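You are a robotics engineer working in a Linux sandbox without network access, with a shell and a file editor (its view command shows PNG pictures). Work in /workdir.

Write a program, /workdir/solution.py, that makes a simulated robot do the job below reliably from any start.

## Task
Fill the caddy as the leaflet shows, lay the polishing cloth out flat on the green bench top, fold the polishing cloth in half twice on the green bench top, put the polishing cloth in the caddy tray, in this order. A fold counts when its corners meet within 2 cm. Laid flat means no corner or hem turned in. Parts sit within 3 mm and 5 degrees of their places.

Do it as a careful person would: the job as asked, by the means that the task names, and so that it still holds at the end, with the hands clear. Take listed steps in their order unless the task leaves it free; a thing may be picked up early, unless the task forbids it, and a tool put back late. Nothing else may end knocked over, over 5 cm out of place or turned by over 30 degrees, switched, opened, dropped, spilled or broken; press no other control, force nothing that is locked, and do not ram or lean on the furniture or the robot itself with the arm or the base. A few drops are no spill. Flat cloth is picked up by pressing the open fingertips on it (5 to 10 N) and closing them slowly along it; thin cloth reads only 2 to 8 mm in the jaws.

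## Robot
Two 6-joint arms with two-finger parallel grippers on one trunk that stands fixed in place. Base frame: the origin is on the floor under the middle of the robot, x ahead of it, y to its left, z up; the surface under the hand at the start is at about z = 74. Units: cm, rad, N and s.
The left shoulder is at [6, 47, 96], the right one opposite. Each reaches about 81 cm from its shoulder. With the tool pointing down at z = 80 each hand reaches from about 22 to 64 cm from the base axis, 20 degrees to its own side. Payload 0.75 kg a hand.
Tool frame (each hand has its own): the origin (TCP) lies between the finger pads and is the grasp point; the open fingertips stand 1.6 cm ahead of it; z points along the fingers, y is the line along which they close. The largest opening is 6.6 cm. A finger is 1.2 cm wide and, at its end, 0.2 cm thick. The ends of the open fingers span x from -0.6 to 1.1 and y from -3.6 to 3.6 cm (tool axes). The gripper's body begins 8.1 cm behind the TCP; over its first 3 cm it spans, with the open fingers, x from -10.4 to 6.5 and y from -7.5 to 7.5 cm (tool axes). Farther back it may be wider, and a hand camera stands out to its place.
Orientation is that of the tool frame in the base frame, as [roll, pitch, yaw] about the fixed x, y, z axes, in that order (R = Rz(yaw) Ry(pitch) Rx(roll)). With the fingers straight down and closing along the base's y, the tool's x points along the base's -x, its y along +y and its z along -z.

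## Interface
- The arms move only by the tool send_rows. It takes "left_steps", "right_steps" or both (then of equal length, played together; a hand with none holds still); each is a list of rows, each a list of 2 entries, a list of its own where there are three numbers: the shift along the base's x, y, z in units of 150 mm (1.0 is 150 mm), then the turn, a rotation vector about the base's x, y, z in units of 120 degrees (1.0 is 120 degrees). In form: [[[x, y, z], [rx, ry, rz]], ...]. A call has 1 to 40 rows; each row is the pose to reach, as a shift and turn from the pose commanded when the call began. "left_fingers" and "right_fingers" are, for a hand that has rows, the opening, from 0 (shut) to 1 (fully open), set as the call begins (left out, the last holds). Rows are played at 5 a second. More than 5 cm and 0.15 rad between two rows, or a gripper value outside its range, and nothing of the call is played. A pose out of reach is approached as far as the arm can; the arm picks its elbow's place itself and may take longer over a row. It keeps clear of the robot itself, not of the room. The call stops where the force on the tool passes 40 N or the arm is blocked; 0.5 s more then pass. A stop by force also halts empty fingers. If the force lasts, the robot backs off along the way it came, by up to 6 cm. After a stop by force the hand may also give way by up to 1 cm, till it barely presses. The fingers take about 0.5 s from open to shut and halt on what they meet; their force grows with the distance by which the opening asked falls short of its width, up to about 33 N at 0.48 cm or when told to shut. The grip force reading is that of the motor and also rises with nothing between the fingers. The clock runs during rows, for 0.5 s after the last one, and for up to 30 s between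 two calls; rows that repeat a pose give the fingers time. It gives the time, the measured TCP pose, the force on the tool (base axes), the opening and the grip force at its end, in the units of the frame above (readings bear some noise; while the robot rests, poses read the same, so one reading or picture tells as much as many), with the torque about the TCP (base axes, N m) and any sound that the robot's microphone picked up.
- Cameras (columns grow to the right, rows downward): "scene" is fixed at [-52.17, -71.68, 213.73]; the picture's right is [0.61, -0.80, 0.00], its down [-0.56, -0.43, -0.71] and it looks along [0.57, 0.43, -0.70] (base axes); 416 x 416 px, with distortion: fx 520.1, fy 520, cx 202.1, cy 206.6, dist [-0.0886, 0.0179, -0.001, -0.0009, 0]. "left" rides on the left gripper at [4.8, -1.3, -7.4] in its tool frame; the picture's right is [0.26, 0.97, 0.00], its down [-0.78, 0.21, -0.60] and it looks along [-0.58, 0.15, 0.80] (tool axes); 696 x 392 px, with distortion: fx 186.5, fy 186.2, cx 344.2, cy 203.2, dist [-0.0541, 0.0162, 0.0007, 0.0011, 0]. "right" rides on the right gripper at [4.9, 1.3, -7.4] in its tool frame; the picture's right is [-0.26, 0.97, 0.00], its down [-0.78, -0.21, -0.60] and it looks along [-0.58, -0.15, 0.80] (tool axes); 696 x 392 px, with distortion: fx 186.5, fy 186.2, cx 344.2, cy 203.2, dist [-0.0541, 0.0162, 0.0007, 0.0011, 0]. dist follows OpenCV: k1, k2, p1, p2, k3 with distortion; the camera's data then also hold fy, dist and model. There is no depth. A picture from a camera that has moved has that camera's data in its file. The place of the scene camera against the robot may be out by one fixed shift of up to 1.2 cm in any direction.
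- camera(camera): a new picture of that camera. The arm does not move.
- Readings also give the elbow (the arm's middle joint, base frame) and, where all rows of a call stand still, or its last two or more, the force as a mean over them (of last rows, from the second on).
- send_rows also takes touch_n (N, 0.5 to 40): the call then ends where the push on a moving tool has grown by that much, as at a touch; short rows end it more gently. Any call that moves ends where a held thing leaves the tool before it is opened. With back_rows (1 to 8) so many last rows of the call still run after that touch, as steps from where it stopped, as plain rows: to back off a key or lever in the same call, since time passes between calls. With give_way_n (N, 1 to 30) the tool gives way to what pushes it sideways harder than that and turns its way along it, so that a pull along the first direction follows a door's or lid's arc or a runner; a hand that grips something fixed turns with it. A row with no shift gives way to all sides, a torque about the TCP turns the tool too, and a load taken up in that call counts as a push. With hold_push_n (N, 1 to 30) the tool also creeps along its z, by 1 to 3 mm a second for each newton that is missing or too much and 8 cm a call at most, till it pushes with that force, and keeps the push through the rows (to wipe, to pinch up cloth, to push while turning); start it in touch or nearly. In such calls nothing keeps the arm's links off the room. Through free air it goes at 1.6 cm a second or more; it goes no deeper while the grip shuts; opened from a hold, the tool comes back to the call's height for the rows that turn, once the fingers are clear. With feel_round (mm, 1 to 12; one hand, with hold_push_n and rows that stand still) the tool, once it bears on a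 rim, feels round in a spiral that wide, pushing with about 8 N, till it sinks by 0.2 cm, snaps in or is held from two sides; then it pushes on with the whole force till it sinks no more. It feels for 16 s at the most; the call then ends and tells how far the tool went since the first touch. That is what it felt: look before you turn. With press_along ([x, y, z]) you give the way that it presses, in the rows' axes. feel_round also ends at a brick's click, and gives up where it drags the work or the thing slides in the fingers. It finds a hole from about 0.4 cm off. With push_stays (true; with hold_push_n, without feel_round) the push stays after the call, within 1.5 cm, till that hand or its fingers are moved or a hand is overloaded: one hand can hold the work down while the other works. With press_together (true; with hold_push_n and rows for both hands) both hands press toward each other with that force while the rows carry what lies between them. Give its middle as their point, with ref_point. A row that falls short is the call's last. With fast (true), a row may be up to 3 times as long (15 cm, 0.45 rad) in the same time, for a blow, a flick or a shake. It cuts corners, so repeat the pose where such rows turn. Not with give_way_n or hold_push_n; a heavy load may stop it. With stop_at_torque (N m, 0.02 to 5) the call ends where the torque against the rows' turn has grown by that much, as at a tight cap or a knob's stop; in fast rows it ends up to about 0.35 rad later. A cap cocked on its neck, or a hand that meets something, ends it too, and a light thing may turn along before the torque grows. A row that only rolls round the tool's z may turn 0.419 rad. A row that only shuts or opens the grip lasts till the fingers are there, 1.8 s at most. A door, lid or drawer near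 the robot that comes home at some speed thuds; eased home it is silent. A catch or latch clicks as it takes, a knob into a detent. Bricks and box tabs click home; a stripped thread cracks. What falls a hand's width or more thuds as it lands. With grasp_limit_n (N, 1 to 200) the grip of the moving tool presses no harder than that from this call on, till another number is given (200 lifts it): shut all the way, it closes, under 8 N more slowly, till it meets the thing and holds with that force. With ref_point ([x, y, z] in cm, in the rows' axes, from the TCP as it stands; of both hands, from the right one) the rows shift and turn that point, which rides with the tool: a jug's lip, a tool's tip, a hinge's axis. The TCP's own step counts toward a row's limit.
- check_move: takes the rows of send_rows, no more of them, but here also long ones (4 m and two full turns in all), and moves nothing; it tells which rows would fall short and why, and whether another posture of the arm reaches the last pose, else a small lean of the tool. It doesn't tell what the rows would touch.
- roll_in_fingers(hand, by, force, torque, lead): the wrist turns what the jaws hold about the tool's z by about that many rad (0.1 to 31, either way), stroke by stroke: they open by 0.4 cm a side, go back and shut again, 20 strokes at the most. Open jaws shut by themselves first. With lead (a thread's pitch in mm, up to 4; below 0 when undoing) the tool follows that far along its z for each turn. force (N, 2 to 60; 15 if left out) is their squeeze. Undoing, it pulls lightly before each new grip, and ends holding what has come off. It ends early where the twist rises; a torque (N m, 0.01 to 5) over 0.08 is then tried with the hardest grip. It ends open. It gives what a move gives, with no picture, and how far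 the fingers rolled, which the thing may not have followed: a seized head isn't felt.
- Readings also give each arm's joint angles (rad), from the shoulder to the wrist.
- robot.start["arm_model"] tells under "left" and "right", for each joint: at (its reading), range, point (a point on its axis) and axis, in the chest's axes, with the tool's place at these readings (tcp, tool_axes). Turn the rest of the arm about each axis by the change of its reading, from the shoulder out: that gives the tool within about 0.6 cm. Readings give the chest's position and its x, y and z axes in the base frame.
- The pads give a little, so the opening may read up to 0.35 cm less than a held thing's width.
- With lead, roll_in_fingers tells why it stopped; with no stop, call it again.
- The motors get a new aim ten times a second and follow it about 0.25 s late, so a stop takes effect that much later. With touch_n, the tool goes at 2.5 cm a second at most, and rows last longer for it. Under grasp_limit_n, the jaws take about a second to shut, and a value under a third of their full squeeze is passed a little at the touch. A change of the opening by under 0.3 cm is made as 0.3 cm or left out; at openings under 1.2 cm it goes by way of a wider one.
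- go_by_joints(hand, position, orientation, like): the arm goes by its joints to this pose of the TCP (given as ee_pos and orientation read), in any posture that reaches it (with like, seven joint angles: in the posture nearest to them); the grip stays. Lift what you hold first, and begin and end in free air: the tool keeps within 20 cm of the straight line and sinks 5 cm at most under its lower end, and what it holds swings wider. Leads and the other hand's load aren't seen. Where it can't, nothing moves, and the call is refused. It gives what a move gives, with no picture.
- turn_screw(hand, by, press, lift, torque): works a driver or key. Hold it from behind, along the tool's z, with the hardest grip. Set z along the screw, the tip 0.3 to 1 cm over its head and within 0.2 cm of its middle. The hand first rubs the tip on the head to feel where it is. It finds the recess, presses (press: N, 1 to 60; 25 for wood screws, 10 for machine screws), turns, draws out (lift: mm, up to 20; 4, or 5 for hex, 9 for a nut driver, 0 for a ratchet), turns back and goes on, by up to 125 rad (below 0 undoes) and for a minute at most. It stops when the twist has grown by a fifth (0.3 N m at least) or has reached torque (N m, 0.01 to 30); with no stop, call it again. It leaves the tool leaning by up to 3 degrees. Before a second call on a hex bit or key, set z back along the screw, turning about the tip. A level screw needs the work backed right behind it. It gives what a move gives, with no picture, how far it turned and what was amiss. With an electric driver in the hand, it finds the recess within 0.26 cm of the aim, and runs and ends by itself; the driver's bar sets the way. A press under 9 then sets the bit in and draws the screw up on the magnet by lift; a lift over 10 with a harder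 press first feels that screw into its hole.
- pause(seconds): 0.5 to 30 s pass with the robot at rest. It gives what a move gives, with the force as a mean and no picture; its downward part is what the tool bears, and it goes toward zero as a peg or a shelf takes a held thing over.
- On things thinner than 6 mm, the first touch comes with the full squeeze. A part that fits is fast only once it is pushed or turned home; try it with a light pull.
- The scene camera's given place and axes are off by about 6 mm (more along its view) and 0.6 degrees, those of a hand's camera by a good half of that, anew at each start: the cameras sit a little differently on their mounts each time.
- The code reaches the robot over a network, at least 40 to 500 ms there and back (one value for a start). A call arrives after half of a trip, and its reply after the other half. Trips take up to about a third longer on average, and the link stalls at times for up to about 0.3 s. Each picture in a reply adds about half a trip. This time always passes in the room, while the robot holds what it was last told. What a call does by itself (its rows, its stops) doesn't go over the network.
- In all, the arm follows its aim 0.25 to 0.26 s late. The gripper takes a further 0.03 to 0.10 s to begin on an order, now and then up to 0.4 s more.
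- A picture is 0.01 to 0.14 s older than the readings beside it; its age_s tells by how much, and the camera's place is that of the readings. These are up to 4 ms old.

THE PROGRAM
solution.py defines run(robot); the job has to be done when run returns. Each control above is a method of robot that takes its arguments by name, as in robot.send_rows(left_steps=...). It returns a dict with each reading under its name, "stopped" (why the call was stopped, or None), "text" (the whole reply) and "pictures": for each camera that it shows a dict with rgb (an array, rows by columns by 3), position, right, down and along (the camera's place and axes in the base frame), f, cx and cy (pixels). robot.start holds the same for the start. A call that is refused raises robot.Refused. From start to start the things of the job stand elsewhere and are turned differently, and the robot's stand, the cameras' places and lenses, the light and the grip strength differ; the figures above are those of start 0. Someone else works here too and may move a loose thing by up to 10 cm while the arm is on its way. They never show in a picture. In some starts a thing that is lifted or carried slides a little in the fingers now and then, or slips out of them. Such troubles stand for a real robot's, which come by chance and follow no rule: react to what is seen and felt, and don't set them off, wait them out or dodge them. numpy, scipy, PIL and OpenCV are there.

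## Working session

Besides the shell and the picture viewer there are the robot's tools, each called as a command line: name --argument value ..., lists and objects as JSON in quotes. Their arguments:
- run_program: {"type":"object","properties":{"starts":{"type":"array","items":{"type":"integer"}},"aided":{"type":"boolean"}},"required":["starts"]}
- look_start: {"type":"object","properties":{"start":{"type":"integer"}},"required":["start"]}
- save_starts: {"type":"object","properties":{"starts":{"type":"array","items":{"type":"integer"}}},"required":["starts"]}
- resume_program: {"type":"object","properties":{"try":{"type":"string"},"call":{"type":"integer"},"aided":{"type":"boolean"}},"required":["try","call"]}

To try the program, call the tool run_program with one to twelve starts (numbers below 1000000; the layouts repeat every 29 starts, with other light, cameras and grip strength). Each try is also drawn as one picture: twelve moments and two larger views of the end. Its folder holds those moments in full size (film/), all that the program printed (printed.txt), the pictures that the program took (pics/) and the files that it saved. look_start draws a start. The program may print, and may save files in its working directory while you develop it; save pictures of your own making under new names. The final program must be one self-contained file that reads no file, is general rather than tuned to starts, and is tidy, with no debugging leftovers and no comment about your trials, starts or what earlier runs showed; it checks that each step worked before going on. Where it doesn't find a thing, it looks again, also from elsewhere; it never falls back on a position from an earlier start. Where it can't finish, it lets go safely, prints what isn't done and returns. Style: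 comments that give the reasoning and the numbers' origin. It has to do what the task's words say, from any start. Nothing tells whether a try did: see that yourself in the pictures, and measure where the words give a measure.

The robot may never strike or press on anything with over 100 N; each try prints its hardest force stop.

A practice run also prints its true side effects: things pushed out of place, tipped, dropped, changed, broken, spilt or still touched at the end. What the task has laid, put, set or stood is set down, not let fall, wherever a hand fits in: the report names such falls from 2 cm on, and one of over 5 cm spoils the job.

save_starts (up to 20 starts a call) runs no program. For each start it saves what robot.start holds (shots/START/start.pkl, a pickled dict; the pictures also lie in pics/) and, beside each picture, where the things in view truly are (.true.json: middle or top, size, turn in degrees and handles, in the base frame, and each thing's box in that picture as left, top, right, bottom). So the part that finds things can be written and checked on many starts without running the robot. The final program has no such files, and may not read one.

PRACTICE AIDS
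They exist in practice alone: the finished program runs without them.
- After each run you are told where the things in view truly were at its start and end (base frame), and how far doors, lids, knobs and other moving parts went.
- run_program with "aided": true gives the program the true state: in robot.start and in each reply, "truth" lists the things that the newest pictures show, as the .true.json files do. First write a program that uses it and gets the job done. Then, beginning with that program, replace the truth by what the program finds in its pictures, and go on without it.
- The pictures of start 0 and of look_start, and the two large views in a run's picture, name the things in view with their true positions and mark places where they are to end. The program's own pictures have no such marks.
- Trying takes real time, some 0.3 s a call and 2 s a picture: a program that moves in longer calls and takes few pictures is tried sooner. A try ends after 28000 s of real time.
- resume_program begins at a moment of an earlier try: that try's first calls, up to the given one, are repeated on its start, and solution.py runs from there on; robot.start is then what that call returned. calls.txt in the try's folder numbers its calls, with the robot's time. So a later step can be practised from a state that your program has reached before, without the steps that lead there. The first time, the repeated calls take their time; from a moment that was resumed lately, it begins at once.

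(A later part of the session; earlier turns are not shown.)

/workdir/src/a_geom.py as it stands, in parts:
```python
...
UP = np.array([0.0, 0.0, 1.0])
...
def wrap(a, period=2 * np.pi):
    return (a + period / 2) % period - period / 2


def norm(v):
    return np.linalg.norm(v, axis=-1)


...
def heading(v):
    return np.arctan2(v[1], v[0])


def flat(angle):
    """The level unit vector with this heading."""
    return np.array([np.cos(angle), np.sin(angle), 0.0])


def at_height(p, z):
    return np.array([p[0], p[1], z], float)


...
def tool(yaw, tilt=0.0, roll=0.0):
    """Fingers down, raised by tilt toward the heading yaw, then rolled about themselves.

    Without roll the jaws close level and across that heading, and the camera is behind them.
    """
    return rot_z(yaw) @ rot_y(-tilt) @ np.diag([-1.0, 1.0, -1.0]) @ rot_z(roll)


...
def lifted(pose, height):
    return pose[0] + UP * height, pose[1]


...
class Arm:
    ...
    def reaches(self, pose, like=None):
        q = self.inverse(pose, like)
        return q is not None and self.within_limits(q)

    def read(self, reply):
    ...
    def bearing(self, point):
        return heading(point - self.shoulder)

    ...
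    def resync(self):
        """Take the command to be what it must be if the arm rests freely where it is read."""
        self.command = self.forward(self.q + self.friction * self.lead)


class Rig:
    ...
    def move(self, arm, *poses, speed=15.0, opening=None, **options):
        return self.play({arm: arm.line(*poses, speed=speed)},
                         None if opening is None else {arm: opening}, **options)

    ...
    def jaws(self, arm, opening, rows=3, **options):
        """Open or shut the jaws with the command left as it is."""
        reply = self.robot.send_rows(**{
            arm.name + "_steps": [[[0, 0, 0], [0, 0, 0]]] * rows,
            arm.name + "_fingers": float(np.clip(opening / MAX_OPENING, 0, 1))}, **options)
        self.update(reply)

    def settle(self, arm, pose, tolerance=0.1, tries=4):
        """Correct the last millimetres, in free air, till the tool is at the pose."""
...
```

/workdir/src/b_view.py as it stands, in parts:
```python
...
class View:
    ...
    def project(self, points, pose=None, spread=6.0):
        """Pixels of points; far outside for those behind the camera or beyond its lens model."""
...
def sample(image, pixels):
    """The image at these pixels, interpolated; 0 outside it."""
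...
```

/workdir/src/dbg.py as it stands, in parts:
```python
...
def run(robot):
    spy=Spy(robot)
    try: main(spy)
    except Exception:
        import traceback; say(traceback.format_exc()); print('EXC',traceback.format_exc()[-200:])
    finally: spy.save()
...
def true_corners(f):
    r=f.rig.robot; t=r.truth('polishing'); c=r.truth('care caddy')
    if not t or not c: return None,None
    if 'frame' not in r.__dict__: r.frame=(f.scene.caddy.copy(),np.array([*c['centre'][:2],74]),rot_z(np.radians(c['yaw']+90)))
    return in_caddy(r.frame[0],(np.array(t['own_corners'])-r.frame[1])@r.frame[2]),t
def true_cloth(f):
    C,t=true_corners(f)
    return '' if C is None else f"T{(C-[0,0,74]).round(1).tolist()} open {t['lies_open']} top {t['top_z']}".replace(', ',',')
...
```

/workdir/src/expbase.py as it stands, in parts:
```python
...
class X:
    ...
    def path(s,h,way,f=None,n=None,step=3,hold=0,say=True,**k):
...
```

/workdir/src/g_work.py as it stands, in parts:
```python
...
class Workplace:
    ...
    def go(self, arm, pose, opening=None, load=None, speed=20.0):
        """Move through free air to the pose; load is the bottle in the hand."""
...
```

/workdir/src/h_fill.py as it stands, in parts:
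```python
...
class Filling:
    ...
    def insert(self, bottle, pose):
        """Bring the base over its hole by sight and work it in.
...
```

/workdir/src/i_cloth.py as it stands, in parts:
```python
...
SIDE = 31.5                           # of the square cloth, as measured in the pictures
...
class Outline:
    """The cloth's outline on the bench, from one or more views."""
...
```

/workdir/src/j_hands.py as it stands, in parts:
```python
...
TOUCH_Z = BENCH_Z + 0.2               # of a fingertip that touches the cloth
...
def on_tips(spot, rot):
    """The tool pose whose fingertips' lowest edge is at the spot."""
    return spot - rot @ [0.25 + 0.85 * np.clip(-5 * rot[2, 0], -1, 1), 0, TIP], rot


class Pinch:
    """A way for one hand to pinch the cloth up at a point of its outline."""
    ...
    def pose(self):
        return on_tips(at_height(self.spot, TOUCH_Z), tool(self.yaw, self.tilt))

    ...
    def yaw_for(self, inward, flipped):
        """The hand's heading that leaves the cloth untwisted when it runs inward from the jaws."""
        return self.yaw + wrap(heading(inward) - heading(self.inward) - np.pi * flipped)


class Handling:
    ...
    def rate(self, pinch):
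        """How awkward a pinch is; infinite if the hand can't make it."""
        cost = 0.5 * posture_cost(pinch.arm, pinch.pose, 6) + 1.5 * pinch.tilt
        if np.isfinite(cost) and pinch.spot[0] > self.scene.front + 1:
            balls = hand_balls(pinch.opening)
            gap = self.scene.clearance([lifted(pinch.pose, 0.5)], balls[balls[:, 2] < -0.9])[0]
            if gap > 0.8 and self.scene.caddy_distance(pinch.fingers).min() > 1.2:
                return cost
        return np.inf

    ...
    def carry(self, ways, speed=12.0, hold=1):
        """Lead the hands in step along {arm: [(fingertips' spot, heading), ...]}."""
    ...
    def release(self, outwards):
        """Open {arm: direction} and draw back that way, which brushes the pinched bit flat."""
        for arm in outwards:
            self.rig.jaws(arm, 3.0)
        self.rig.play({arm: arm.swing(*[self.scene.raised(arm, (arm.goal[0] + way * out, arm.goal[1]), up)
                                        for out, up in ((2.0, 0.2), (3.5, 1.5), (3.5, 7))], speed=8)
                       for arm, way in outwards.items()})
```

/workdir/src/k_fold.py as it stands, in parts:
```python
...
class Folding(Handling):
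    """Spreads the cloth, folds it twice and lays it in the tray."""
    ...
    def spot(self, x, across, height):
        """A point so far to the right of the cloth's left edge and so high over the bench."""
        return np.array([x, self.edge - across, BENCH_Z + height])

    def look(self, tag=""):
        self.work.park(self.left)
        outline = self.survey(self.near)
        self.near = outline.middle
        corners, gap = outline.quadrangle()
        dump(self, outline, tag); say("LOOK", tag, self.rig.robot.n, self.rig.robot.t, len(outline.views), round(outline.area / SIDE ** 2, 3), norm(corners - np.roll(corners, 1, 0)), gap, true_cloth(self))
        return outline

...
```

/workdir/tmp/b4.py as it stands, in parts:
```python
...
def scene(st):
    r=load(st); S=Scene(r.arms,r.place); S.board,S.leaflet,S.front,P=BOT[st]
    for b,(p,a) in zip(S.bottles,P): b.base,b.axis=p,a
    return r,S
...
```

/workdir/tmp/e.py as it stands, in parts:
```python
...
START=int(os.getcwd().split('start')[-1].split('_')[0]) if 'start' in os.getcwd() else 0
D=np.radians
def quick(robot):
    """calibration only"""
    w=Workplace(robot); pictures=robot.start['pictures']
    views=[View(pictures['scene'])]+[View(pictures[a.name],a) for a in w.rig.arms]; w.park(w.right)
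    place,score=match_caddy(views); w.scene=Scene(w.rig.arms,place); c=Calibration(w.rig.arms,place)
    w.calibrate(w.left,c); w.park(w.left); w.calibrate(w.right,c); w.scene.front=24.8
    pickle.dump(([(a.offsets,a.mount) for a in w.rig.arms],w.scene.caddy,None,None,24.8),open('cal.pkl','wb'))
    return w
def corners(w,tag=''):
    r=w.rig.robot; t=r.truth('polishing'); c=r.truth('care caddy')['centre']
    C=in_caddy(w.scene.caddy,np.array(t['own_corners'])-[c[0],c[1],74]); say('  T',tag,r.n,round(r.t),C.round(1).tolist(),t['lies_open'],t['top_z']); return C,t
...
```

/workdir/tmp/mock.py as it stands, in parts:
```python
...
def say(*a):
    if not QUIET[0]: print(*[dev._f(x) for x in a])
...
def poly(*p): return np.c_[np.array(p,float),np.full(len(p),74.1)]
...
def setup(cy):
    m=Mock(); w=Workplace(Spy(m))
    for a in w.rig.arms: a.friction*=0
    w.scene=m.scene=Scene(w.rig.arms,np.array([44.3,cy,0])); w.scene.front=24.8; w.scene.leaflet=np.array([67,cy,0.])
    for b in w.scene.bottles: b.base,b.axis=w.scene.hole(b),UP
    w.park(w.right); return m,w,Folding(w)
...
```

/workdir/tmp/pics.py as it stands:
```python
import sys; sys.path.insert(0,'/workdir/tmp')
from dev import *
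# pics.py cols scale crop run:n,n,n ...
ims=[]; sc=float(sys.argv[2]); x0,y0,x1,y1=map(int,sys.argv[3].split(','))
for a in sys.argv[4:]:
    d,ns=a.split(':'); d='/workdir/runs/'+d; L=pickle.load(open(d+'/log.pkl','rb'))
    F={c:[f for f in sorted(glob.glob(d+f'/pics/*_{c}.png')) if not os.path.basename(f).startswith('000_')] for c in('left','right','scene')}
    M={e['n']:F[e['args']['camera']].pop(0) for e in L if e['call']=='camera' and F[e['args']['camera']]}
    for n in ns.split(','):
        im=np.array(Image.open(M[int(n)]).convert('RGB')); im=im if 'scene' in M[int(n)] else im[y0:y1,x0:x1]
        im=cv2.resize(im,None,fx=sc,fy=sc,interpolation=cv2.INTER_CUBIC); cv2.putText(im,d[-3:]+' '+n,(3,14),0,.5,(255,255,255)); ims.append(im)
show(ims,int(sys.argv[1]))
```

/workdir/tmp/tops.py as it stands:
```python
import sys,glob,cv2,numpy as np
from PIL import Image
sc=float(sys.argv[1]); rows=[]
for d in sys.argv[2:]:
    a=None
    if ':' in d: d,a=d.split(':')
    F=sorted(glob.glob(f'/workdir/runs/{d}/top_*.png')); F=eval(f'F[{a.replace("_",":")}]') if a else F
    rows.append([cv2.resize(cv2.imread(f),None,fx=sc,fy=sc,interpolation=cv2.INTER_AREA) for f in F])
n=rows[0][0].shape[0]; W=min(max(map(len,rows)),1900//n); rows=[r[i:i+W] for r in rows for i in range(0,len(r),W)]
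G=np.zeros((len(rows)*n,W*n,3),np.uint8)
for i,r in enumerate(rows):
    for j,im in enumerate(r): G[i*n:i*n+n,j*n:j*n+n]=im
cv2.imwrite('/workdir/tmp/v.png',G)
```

View /workdir/tmp/v.png

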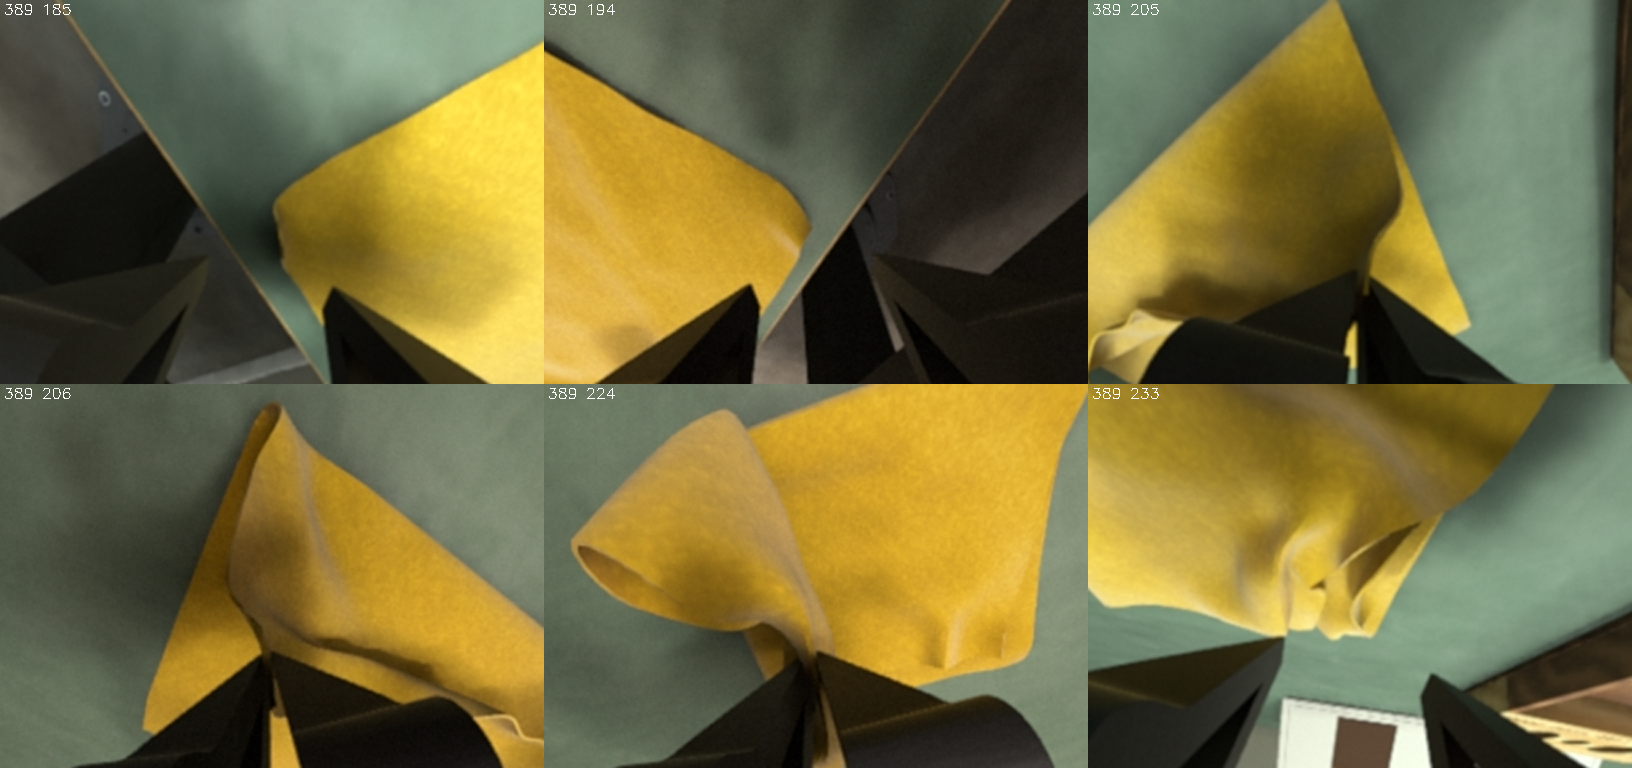

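```bash
cd /workdir
python3 - <<'E'
s=open('/workdir/src/j_hands.py').read()
s=s.replace('''        if np.isfinite(cost) and pinch.spot[0] > self.scene.front + 1:
''','''        farther = pinch.pose[0] + 1.5 * flat(pinch.arm.bearing(pinch.spot)), pinch.pose[1]
        if np.isfinite(cost) and pinch.arm.reaches(farther) and pinch.spot[0] > self.scene.front + 1:
''')
open('/workdir/src/j_hands.py','w').write(s)
E
cat > tmp/e11.py <<'E'
def main(robot):
    w=quick(robot); F=Folding(w); g=w.rig; R=w.right; k=START%12; tiles=[]; res=[]
    def hover(p,i,rot,tag,W=4.5):
        w.go(R,lifted(on_tips(at_height(p+flat(heading(rot[:,1])-np.pi/2)*1.0,TOUCH_Z),rot),7),opening=W); v=g.look(R); C=true_corners(F)[0]; c=C[norm((C-p)[:,:2]).argmin()]
        a=(np.arange(128)-64)/16; n=np.cross(UP,i); cells=at_height(c,74.1)+i*(2+a[:,None,None])+n*a[None,:,None]
        im=sample(v.rgb,v.project(cells)); cv2.putText(im,tag,(1,10),0,.36,(255,255,255)); cv2.putText(im,f'z{c[2]-74:.1f}',(1,124),0,.4,(255,0,0)); cv2.circle(im,(64,32),1,(255,0,255)); tiles.append(im)
        cv2.imwrite('tiles.png',np.clip(np.hstack(tiles),0,255).astype(np.uint8)[...,::-1])
        O=Outline([v],w.scene); cs=[x for x in O.corners() if norm((x[1]-c)[:2])<2.5]
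        return (cs[0][1],cs[0][2]) if cs else (at_height(c,74.1),i)
    def trial(p,i,kind,G,sq,low,pull=0,kite=False):
        B=R.bearing(p); across=i if kind=='i' else np.cross(UP,i); yaw=B+wrap(heading(across)+np.pi/2-B,np.pi)
        tilt=next(t for t in D(np.arange(0,50,8)) if R.reaches(lifted(on_tips(at_height(p+2*flat(B),74),tool(yaw,t)),0)))
        rot=tool(yaw,tilt)
        if not kite: p,i=hover(p,i,rot,'before')
        W=G+1 if kind=='i' else G; spot=p+i*(G-W/2 if kind=='i' else W/2+.7); pose=on_tips(at_height(spot,TOUCH_Z),rot)
        w.go(R,lifted(pose,3),opening=W); g.move(R,lifted(pose,.5),speed=9,hold=1); g.settle(R,lifted(pose,.5),.25,2)
        for _ in range(3):
            z=R.pose[0][2]; g.jaws(R,W,rows=6,hold_push_n=6,press_along=[0,0,-1])
            if R.force[2]>6 or R.pose[0][2]>z-.1: break
        z0=R.pose[0][2]-pose[0][2]; g.jaws(R,sq,rows=5,hold_push_n=6,press_along=[0,0,-1]); g.jaws(R,sq); w1=R.width,R.grip
        R.lead=np.zeros(6); R.resync(); R.goal=R.pose
        g.move(R,lifted(pose,2.2),speed=6,hold=1); g.move(R,(pose[0]+UP*7+i*1.5,rot),speed=8,hold=8); C=true_corners(F)[0]; c=C[norm(C-R.pose[0]).argmin()]; ok=c[2]>77
        tag=f'{kind}{G} s{sq} {"low" if low else "hi"} {"ok" if ok else "MISS"}'; say(tag,'z0',z0,w1,R.width,R.grip,'tip in tool',(c-R.pose[0])@R.pose[1],robot.t); res.append(ok)
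        if kite and ok: return Pinch(R,p,i,spot,yaw,tilt)
        end=(pose[0]-i*pull+UP*(z0+(.35 if low else 1.0)),rot)
        g.move(R,lifted(end,2.5),end,speed=7,hold=1); g.settle(R,end,.15,2); g.jaws(R,3.0 if kind=='i' else 3.5)
        g.move(R,(end[0]-i*(4.5 if kind=='i' else 0),rot),speed=4); g.move(R,lifted(R.goal,3))
        return hover(p-i*pull,i,rot,tag)
    P=[('i',1.8,0),('i',2.5,0),('i',3.3,0),('i',1.8,.12),('i',2.5,.12),('i',3.3,.12),('a',3.,0),('a',3.,.12)]
    def best(O,target=None):
        C=true_corners(F)[0]; cs=[c for c in O.corners() if norm((C-c[1])[:,:2]).min()<1.2]
        return min(cs,key=lambda c:c[0]+(0 if target is None else .05*norm((c[1]-target)[:2])))[1:3]
    p,i=best(F.look('heap'))
    p,i=trial(p,i,*P[k%8],k%2,pull=5)
    for _ in range(2):
        pinch=trial(p,i,'i',3.3,0,0,kite=True)
        if isinstance(pinch,Pinch): break
        p,i=pinch
    arm,way,length=R,flat(D(-45)),SIDE*2**.5-3; start=F.spot(30,-3,0); yaw=pinch.yaw_for(-way,False); yaw=min((yaw,yaw+np.pi),key=lambda t:abs(wrap(t-arm.bearing(start))))
    F.carry({arm:[(at_height(.7*pinch.spot+.3*start,101),pinch.yaw),(start+UP*(length+2),yaw)]},20,hold=5); say('hang',true_cloth(F))
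    F.carry({arm:[(start+way*a+UP*u,yaw) for a,u in ((2,length-2),(9,length-5),(length+2,3),(length+5,1.2))]},14); F.release({arm:way}); F.near=start+way*20
    p,i=best(F.look('kite'),start)
    p,i=trial(p,i,*P[(k*3+4)%8],(k//2)%2)
    p,i=trial(p,i,*P[(k*5+1)%8],(k//4+1)%2)
    print(res)
E
cat tmp/x.py tmp/e11.py > tmp/e.py; ./build.sh tmp/e.py; cat > tmp/mockrun.py <<'E'
import sys; sys.path.insert(0,'/workdir/tmp')
from mock import *
m,w,F=setup(int(sys.argv[2]) if len(sys.argv)>2 else 19); m.poly=poly((34,-2),(30,-20),(58,-37),(52,-5))
exec(open('/workdir/tmp/x.py').read()+open('/workdir/'+sys.argv[1]).read(),dev.__dict__); dev.quick=lambda r:w; dev.say=say
dev.main(w.rig.robot)
E
python3 tmp/mockrun.py tmp/e11.py 2>&1 | cut -c1-150 | tail
```

```text
LOOK heap 4 9.5 1 0.59 [18.73, 19.22, 32.68, 32.27] 0.6100000143051147 T[[34.0,-2.0,0.1],[30.0,-20.0,0.1],[58.0,-37.0,0.1],[52.0,-5.0,0.1]] open 1 top
i1.8 s0 hi MISS z0 0.5 [0.2, 20] 0.2 20 tip in tool [0.2, 1.92, 8.7] 26.5
i3.3 s0 hi MISS z0 0.5 [0.2, 20] 0.2 20 tip in tool [0.25, 2.68, 8.7] 48.9
i3.3 s0 hi MISS z0 0.5 [0.2, 20] 0.2 20 tip in tool [0.23, 2.75, 8.7] 70.5
Traceback (most recent call last):
  File "/workdir/tmp/mockrun.py", line 5, in <module>
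    dev.main(w.rig.robot)
    ~~~~~~~~^^^^^^^^^^^^^
  File "<string>", line 54, in main
AttributeError: 'tuple' object has no attribute 'yaw_for'
```

```bash
cd /workdir && ls -la . src tmp | head -120 && wc -l src/*.py
```

```text
.:
total 172
drwxr-xr-x  9 agent agent   4096 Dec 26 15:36 .
drwxr-xr-x 22 root  root    4096 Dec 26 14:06 ..
drwxr-xr-x  2 agent agent   4096 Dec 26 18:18 __pycache__
-rwxr-xr-x  1 agent agent    152 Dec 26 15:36 build.sh
drwxr-xr-x  2 agent agent   4096 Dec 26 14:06 pics
drwxr-xr-x 58 agent agent   4096 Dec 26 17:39 runs
drwxr-xr-x 42 agent agent   4096 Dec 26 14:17 shots
-rw-r--r--  1 agent agent 124626 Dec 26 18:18 solution.py
drwxr-xr-x  2 agent agent   4096 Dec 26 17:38 src
drwxr-xr-x  3 agent agent   4096 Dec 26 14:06 start0
drwxr-xr-x  2 agent agent   4096 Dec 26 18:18 tmp

src:
total 160
drwxr-xr-x 2 agent agent  4096 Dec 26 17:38 .
drwxr-xr-x 9 agent agent  4096 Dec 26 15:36 ..
-rw-r--r-- 1 agent agent 15226 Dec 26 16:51 a_geom.py
-rw-r--r-- 1 agent agent  7883 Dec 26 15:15 b_view.py
-rw-r--r-- 1 agent agent  8507 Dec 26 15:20 c_caddy.py
-rw-r--r-- 1 agent agent  1425 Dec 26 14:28 cam.py
-rw-r--r-- 1 agent agent 20720 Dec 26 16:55 d_bottle.py
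-rw-r--r-- 1 agent agent  3882 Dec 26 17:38 dbg.py
-rw-r--r-- 1 agent agent  7477 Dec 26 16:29 e_scene.py
-rw-r--r-- 1 agent agent  2001 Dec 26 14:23 expbase.py
-rw-r--r-- 1 agent agent  9399 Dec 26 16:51 f_plan.py
-rw-r--r-- 1 agent agent  6628 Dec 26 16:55 g_work.py
-rw-r--r-- 1 agent agent 10295 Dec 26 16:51 h_fill.py
-rw-r--r-- 1 agent agent  6449 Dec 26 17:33 i_cloth.py
-rw-r--r-- 1 agent agent  9980 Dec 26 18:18 j_hands.py
-rw-r--r-- 1 agent agent 13613 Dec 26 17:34 k_fold.py
-rw-r--r-- 1 agent agent  1858 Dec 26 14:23 kin.py

tmp:
total 15664
drwxr-xr-x 2 agent agent    4096 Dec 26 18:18 .
drwxr-xr-x 9 agent agent    4096 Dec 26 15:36 ..
-rw-r--r-- 1 agent agent     700 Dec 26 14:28 a2.py
-rw-r--r-- 1 agent agent     334 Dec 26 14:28 a3.py
-rw-r--r-- 1 agent agent    1995 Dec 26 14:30 a4.py
-rw-r--r-- 1 agent agent    1346 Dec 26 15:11 b1.py
-rw-r--r-- 1 agent agent    1639 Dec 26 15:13 b2.py
-rw-r--r-- 1 agent agent    1221 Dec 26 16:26 b3.py
-rw-r--r-- 1 agent agent    1035 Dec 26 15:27 b4.py
-rw-r--r-- 1 agent agent    8365 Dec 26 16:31 bot8.pkl
-rw-r--r-- 1 agent agent     776 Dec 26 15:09 c1.py
-rw-r--r-- 1 agent agent    1237 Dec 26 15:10 c2.py
-rw-r--r-- 1 agent agent    4658 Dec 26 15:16 cal8.pkl
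-rw-r--r-- 1 agent agent    2241 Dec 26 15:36 dev.py
-rw-r--r-- 1 agent agent    4567 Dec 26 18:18 e.py
-rw-r--r-- 1 agent agent     620 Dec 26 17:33 e10.py
-rw-r--r-- 1 agent agent    3659 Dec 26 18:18 e11.py
-rw-r--r-- 1 agent agent     905 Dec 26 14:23 e2.py
-rw-r--r-- 1 agent agent    1192 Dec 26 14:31 e3.py
-rw-r--r-- 1 agent agent    2808 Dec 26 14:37 e4.py
-rw-r--r-- 1 agent agent    2865 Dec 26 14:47 e5.py
-rw-r--r-- 1 agent agent    1675 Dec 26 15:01 e6.py
-rw-r--r-- 1 agent agent     393 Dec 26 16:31 e7.py
-rw-r--r-- 1 agent agent    2778 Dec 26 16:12 e8.py
-rw-r--r-- 1 agent agent    3326 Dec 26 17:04 e9.py
-rw-r--r-- 1 agent agent  176447 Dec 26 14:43 end.png
-rw-r--r-- 1 agent agent    1477 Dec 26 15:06 f1.py
-rw-r--r-- 1 agent agent    1255 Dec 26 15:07 f2.py
-rw-r--r-- 1 agent agent     401 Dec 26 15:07 f3.py
-rwxr-xr-x 1 agent agent     802 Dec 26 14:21 grid.py
-rw-r--r-- 1 agent agent     988 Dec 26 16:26 h1.py
-rw-r--r-- 1 agent agent     949 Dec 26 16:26 h2.py
-rw-r--r-- 1 agent agent     736 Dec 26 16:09 j1.py
-rw-r--r-- 1 agent agent    1502 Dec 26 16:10 j2.py
-rw-r--r-- 1 agent agent     527 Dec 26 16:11 j3.py
-rw-r--r-- 1 agent agent    1009 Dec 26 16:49 k1.py
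-rw-r--r-- 1 agent agent     547 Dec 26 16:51 k2.py
-rw-r--r-- 1 agent agent     669 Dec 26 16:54 k3.py
-rw-r--r-- 1 agent agent     738 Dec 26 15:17 l1.py
-rw-r--r-- 1 agent agent     375 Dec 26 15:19 l2.py
-rw-r--r-- 1 agent agent     610 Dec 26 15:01 ls.py
-rw-r--r-- 1 agent agent 2677116 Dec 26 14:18 m0.png
-rw-r--r-- 1 agent agent    1236 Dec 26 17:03 m1.py
-rw-r--r-- 1 agent agent 2543606 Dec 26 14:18 m12.png
-rw-r--r-- 1 agent agent 2753838 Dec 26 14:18 m18.png
-rw-r--r-- 1 agent agent     748 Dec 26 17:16 m2.py
-rw-r--r-- 1 agent agent 2801131 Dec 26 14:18 m24.png
-rw-r--r-- 1 agent agent 2634528 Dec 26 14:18 m6.png
-rw-r--r-- 1 agent agent    3941 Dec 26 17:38 mock.py
-rw-r--r-- 1 agent agent     316 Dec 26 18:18 mockrun.py
-rw-r--r-- 1 agent agent     492 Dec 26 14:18 mont.py
-rw-r--r-- 1 agent agent    2949 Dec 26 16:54 o1.txt
-rw-r--r-- 1 agent agent    3143 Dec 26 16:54 o2.txt
-rw-r--r-- 1 agent agent    2197 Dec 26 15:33 p1.py
-rw-r--r-- 1 agent agent     844 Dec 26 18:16 pics.py
-rw-r--r-- 1 agent agent    1222 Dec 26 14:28 plot.py
-rw-r--r-- 1 agent agent  379327 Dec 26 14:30 reg0.pkl
-rw-r--r-- 1 agent agent    4394 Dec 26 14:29 reg0.py
-rw-r--r-- 1 agent agent     807 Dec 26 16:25 s1.py
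-rw-r--r-- 1 agent agent     537 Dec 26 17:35 t1.py
-rw-r--r-- 1 agent agent     635 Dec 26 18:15 tops.py
-rw-r--r-- 1 agent agent 1124016 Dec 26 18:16 v.png
-rw-r--r-- 1 agent agent  684690 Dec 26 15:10 w.png
-rw-r--r-- 1 agent agent     908 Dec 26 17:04 x.py
   361 src/a_geom.py
   163 src/b_view.py
   180 src/c_caddy.py
    24 src/cam.py
   339 src/d_bottle.py
    69 src/dbg.py
   143 src/e_scene.py
    37 src/expbase.py
   167 src/f_plan.py
   130 src/g_work.py
   212 src/h_fill.py
   108 src/i_cloth.py
   189 src/j_hands.py
   240 src/k_fold.py
    33 src/kin.py
  2395 total
```

```bash
cd /workdir && cat tmp/x.py tmp/e11.py; cat src/dbg.py
```

```text
import os
START=int(os.getcwd().split('start')[-1].split('_')[0]) if 'start' in os.getcwd() else 0
D=np.radians
def quick(robot):
    """calibration only"""
    w=Workplace(robot); pictures=robot.start['pictures']
    views=[View(pictures['scene'])]+[View(pictures[a.name],a) for a in w.rig.arms]; w.park(w.right)
    place,score=match_caddy(views); w.scene=Scene(w.rig.arms,place); c=Calibration(w.rig.arms,place)
    w.calibrate(w.left,c); w.park(w.left); w.calibrate(w.right,c); w.scene.front=24.8
    pickle.dump(([(a.offsets,a.mount) for a in w.rig.arms],w.scene.caddy,None,None,24.8),open('cal.pkl','wb'))
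    return w
def corners(w,tag=''):
    r=w.rig.robot; t=r.truth('polishing'); c=r.truth('care caddy')['centre']
    C=in_caddy(w.scene.caddy,np.array(t['own_corners'])-[c[0],c[1],74]); say('  T',tag,r.n,round(r.t),C.round(1).tolist(),t['lies_open'],t['top_z']); return C,t
Z=[[[0,0,0],[0,0,0]]]
def main(robot):
    w=quick(robot); F=Folding(w); g=w.rig; R=w.right; k=START%12; tiles=[]; res=[]
    def hover(p,i,rot,tag,W=4.5):
        w.go(R,lifted(on_tips(at_height(p+flat(heading(rot[:,1])-np.pi/2)*1.0,TOUCH_Z),rot),7),opening=W); v=g.look(R); C=true_corners(F)[0]; c=C[norm((C-p)[:,:2]).argmin()]
        a=(np.arange(128)-64)/16; n=np.cross(UP,i); cells=at_height(c,74.1)+i*(2+a[:,None,None])+n*a[None,:,None]
        im=sample(v.rgb,v.project(cells)); cv2.putText(im,tag,(1,10),0,.36,(255,255,255)); cv2.putText(im,f'z{c[2]-74:.1f}',(1,124),0,.4,(255,0,0)); cv2.circle(im,(64,32),1,(255,0,255)); tiles.append(im)
        cv2.imwrite('tiles.png',np.clip(np.hstack(tiles),0,255).astype(np.uint8)[...,::-1])
        O=Outline([v],w.scene); cs=[x for x in O.corners() if norm((x[1]-c)[:2])<2.5]
        return (cs[0][1],cs[0][2]) if cs else (at_height(c,74.1),i)
    def trial(p,i,kind,G,sq,low,pull=0,kite=False):
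        B=R.bearing(p); across=i if kind=='i' else np.cross(UP,i); yaw=B+wrap(heading(across)+np.pi/2-B,np.pi)
        tilt=next(t for t in D(np.arange(0,50,8)) if R.reaches(lifted(on_tips(at_height(p+2*flat(B),74),tool(yaw,t)),0)))
        rot=tool(yaw,tilt)
        if not kite: p,i=hover(p,i,rot,'before')
        W=G+1 if kind=='i' else G; spot=p+i*(G-W/2 if kind=='i' else W/2+.7); pose=on_tips(at_height(spot,TOUCH_Z),rot)
        w.go(R,lifted(pose,3),opening=W); g.move(R,lifted(pose,.5),speed=9,hold=1); g.settle(R,lifted(pose,.5),.25,2)
        for _ in range(3):
            z=R.pose[0][2]; g.jaws(R,W,rows=6,hold_push_n=6,press_along=[0,0,-1])
            if R.force[2]>6 or R.pose[0][2]>z-.1: break
        z0=R.pose[0][2]-pose[0][2]; g.jaws(R,sq,rows=5,hold_push_n=6,press_along=[0,0,-1]); g.jaws(R,sq); w1=R.width,R.grip
        R.lead=np.zeros(6); R.resync(); R.goal=R.pose
        g.move(R,lifted(pose,2.2),speed=6,hold=1); g.move(R,(pose[0]+UP*7+i*1.5,rot),speed=8,hold=8); C=true_corners(F)[0]; c=C[norm(C-R.pose[0]).argmin()]; ok=c[2]>77
        tag=f'{kind}{G} s{sq} {"low" if low else "hi"} {"ok" if ok else "MISS"}'; say(tag,'z0',z0,w1,R.width,R.grip,'tip in tool',(c-R.pose[0])@R.pose[1],robot.t); res.append(ok)
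        if kite and ok: return Pinch(R,p,i,spot,yaw,tilt)
        end=(pose[0]-i*pull+UP*(z0+(.35 if low else 1.0)),rot)
        g.move(R,lifted(end,2.5),end,speed=7,hold=1); g.settle(R,end,.15,2); g.jaws(R,3.0 if kind=='i' else 3.5)
        g.move(R,(end[0]-i*(4.5 if kind=='i' else 0),rot),speed=4); g.move(R,lifted(R.goal,3))
        return hover(p-i*pull,i,rot,tag)
    P=[('i',1.8,0),('i',2.5,0),('i',3.3,0),('i',1.8,.12),('i',2.5,.12),('i',3.3,.12),('a',3.,0),('a',3.,.12)]
    def best(O,target=None):
        C=true_corners(F)[0]; cs=[c for c in O.corners() if norm((C-c[1])[:,:2]).min()<1.2]
        return min(cs,key=lambda c:c[0]+(0 if target is None else .05*norm((c[1]-target)[:2])))[1:3]
    p,i=best(F.look('heap'))
    p,i=trial(p,i,*P[k%8],k%2,pull=5)
    for _ in range(2):
        pinch=trial(p,i,'i',3.3,0,0,kite=True)
        if isinstance(pinch,Pinch): break
        p,i=pinch
    arm,way,length=R,flat(D(-45)),SIDE*2**.5-3; start=F.spot(30,-3,0); yaw=pinch.yaw_for(-way,False); yaw=min((yaw,yaw+np.pi),key=lambda t:abs(wrap(t-arm.bearing(start))))
    F.carry({arm:[(at_height(.7*pinch.spot+.3*start,101),pinch.yaw),(start+UP*(length+2),yaw)]},20,hold=5); say('hang',true_cloth(F))
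    F.carry({arm:[(start+way*a+UP*u,yaw) for a,u in ((2,length-2),(9,length-5),(length+2,3),(length+5,1.2))]},14); F.release({arm:way}); F.near=start+way*20
    p,i=best(F.look('kite'),start)
    p,i=trial(p,i,*P[(k*3+4)%8],(k//2)%2)
    p,i=trial(p,i,*P[(k*5+1)%8],(k//4+1)%2)
    print(res)
import pickle, time
RANGE=[[-3.05433,3.05433],[-1.81514,1.22173],[0,0],[0.03491,3.10669],[-3.05433,3.05433],[-1.8326,2.19911],[-3.05433,3.05433]]
MODEL={'left':{'point':[0,[6,47,0]],'range':RANGE},'right':{'point':[0,[6,-47,0]],'range':RANGE}}
class Spy:
    """development only: logs every call"""
    def __init__(s,robot): s._r=robot; s.start=dict(robot.start); s.start.setdefault('arm_model',MODEL); s.start.setdefault('chest position',[0,0,96]); s.Refused=robot.Refused; s.log=[]; s.last=robot.start; s.t=0; s.n=0
    def __getattr__(s,name):
        f=getattr(s._r,name)
        def call(**k):
            r=f(**k); s.last=r; s.t=r.get('time_s',s.t)
            d={a:b for a,b in r.items() if a!='pictures'}; d.update(call=name,args=k,n=len(s.log)+1)
            if name=='camera': d['pic']={a:b for a,b in r['pictures'][k['camera']].items() if a!='rgb'}
            s.log.append(d); s.n=len(s.log); return r
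        return call
    def truth(s,name):
        for d in s.log[::-1]+[s.start]:
            for t in d.get('truth') or []:
                if name in t['name']: return t
    def save(s): pickle.dump(s.log,open('log.pkl','wb'))
LOG=open('log.txt','w')
def _f(x): return np.round(x,2).tolist() if isinstance(x,(np.ndarray,float,np.floating)) else [_f(y) for y in x] if isinstance(x,(list,tuple)) else x
def say(*a):
    print(*[_f(x) for x in a],file=LOG,flush=True)
def run(robot):
    spy=Spy(robot)
    try: main(spy)
    except Exception:
        import traceback; say(traceback.format_exc()); print('EXC',traceback.format_exc()[-200:])
    finally: spy.save()
KEY=dict(oil='oil',wax='wax',lube='lubricant',gloss='gloss',string='cleaner')
def true_of(f,b):
    """estimated middle less the true one, both in the caddy's frame"""
    r=f.rig.robot; t=r.truth(KEY[b.name]); c=r.truth('care caddy')
    if not t or not c: return ''
    o,R=caddy_pose(f.scene.caddy); true=(np.array(t['centre'])-[*c['centre'][:2],74])@rot_z(np.radians(c['yaw']+90))
    return f"err {np.round((b.at(b.height/2)-o)@R-true,2).tolist()} tilt {t['tilt']}/{np.degrees(np.arccos(b.axis[2])):.1f}"

class Abort(Exception): pass
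NTROUBLE=[0,3]
def abort_check():
    NTROUBLE[0]+=1
    if NTROUBLE[0]>=NTROUBLE[1]: raise Abort('too many troubles')
def true_corners(f):
    r=f.rig.robot; t=r.truth('polishing'); c=r.truth('care caddy')
    if not t or not c: return None,None
    if 'frame' not in r.__dict__: r.frame=(f.scene.caddy.copy(),np.array([*c['centre'][:2],74]),rot_z(np.radians(c['yaw']+90)))
    return in_caddy(r.frame[0],(np.array(t['own_corners'])-r.frame[1])@r.frame[2]),t
def true_cloth(f):
    C,t=true_corners(f)
    return '' if C is None else f"T{(C-[0,0,74]).round(1).tolist()} open {t['lies_open']} top {t['top_z']}".replace(', ',',')
def true_tip(f,p):
    C,t=true_corners(f)
    if C is None: return ''
    i=norm((C-p)[:,:2]).argmin(); return f"c{i} {(p-C[i])[:2].round(1).tolist()}"
def dump(f,O,tag):
    """top view of a survey"""
    half,sc=25,6; m=np.array([45,f.edge-17]); n=2*half*sc; a=half-np.arange(n)/sc
    cells=grid(m[0]+a,m[1]+a,74.1); im=np.zeros((n,n,3),np.float32)
    for v in O.views[::-1]:
        u=v.project(cells); k=sample(v.free,u)>.99; im[k]=sample(v.rgb,u)[k]
    px=lambda p:(int((m[1]+half-p[1])*sc),int((m[0]+half-p[0])*sc))
    for p,h in zip(O.points[::3],O.hidden[::3]): cv2.circle(im,px(p),0,(255,0,0) if h else (0,0,255))
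    for d,t,i,_ in O.corners()[:5]: cv2.putText(im,f'{d:.1f}',px(t-1.5*i),0,.4,(0,0,0))
    C=true_corners(f)[0]
    for k,c in enumerate([] if C is None else C): cv2.circle(im,px(c),3+k,(255,0,255) if c[2]<74.4 else (255,255,255))
    cv2.putText(im,f'{START} {f.rig.robot.n} {tag}',(2,12),0,.45,(255,255,255))
    cv2.imwrite(f'top_{f.rig.robot.n:04d}.png',np.clip(im,0,255).astype(np.uint8)[...,::-1])
import os
START=int(os.getcwd().split('start')[-1].split('_')[0]) if 'start' in os.getcwd() else 0
```

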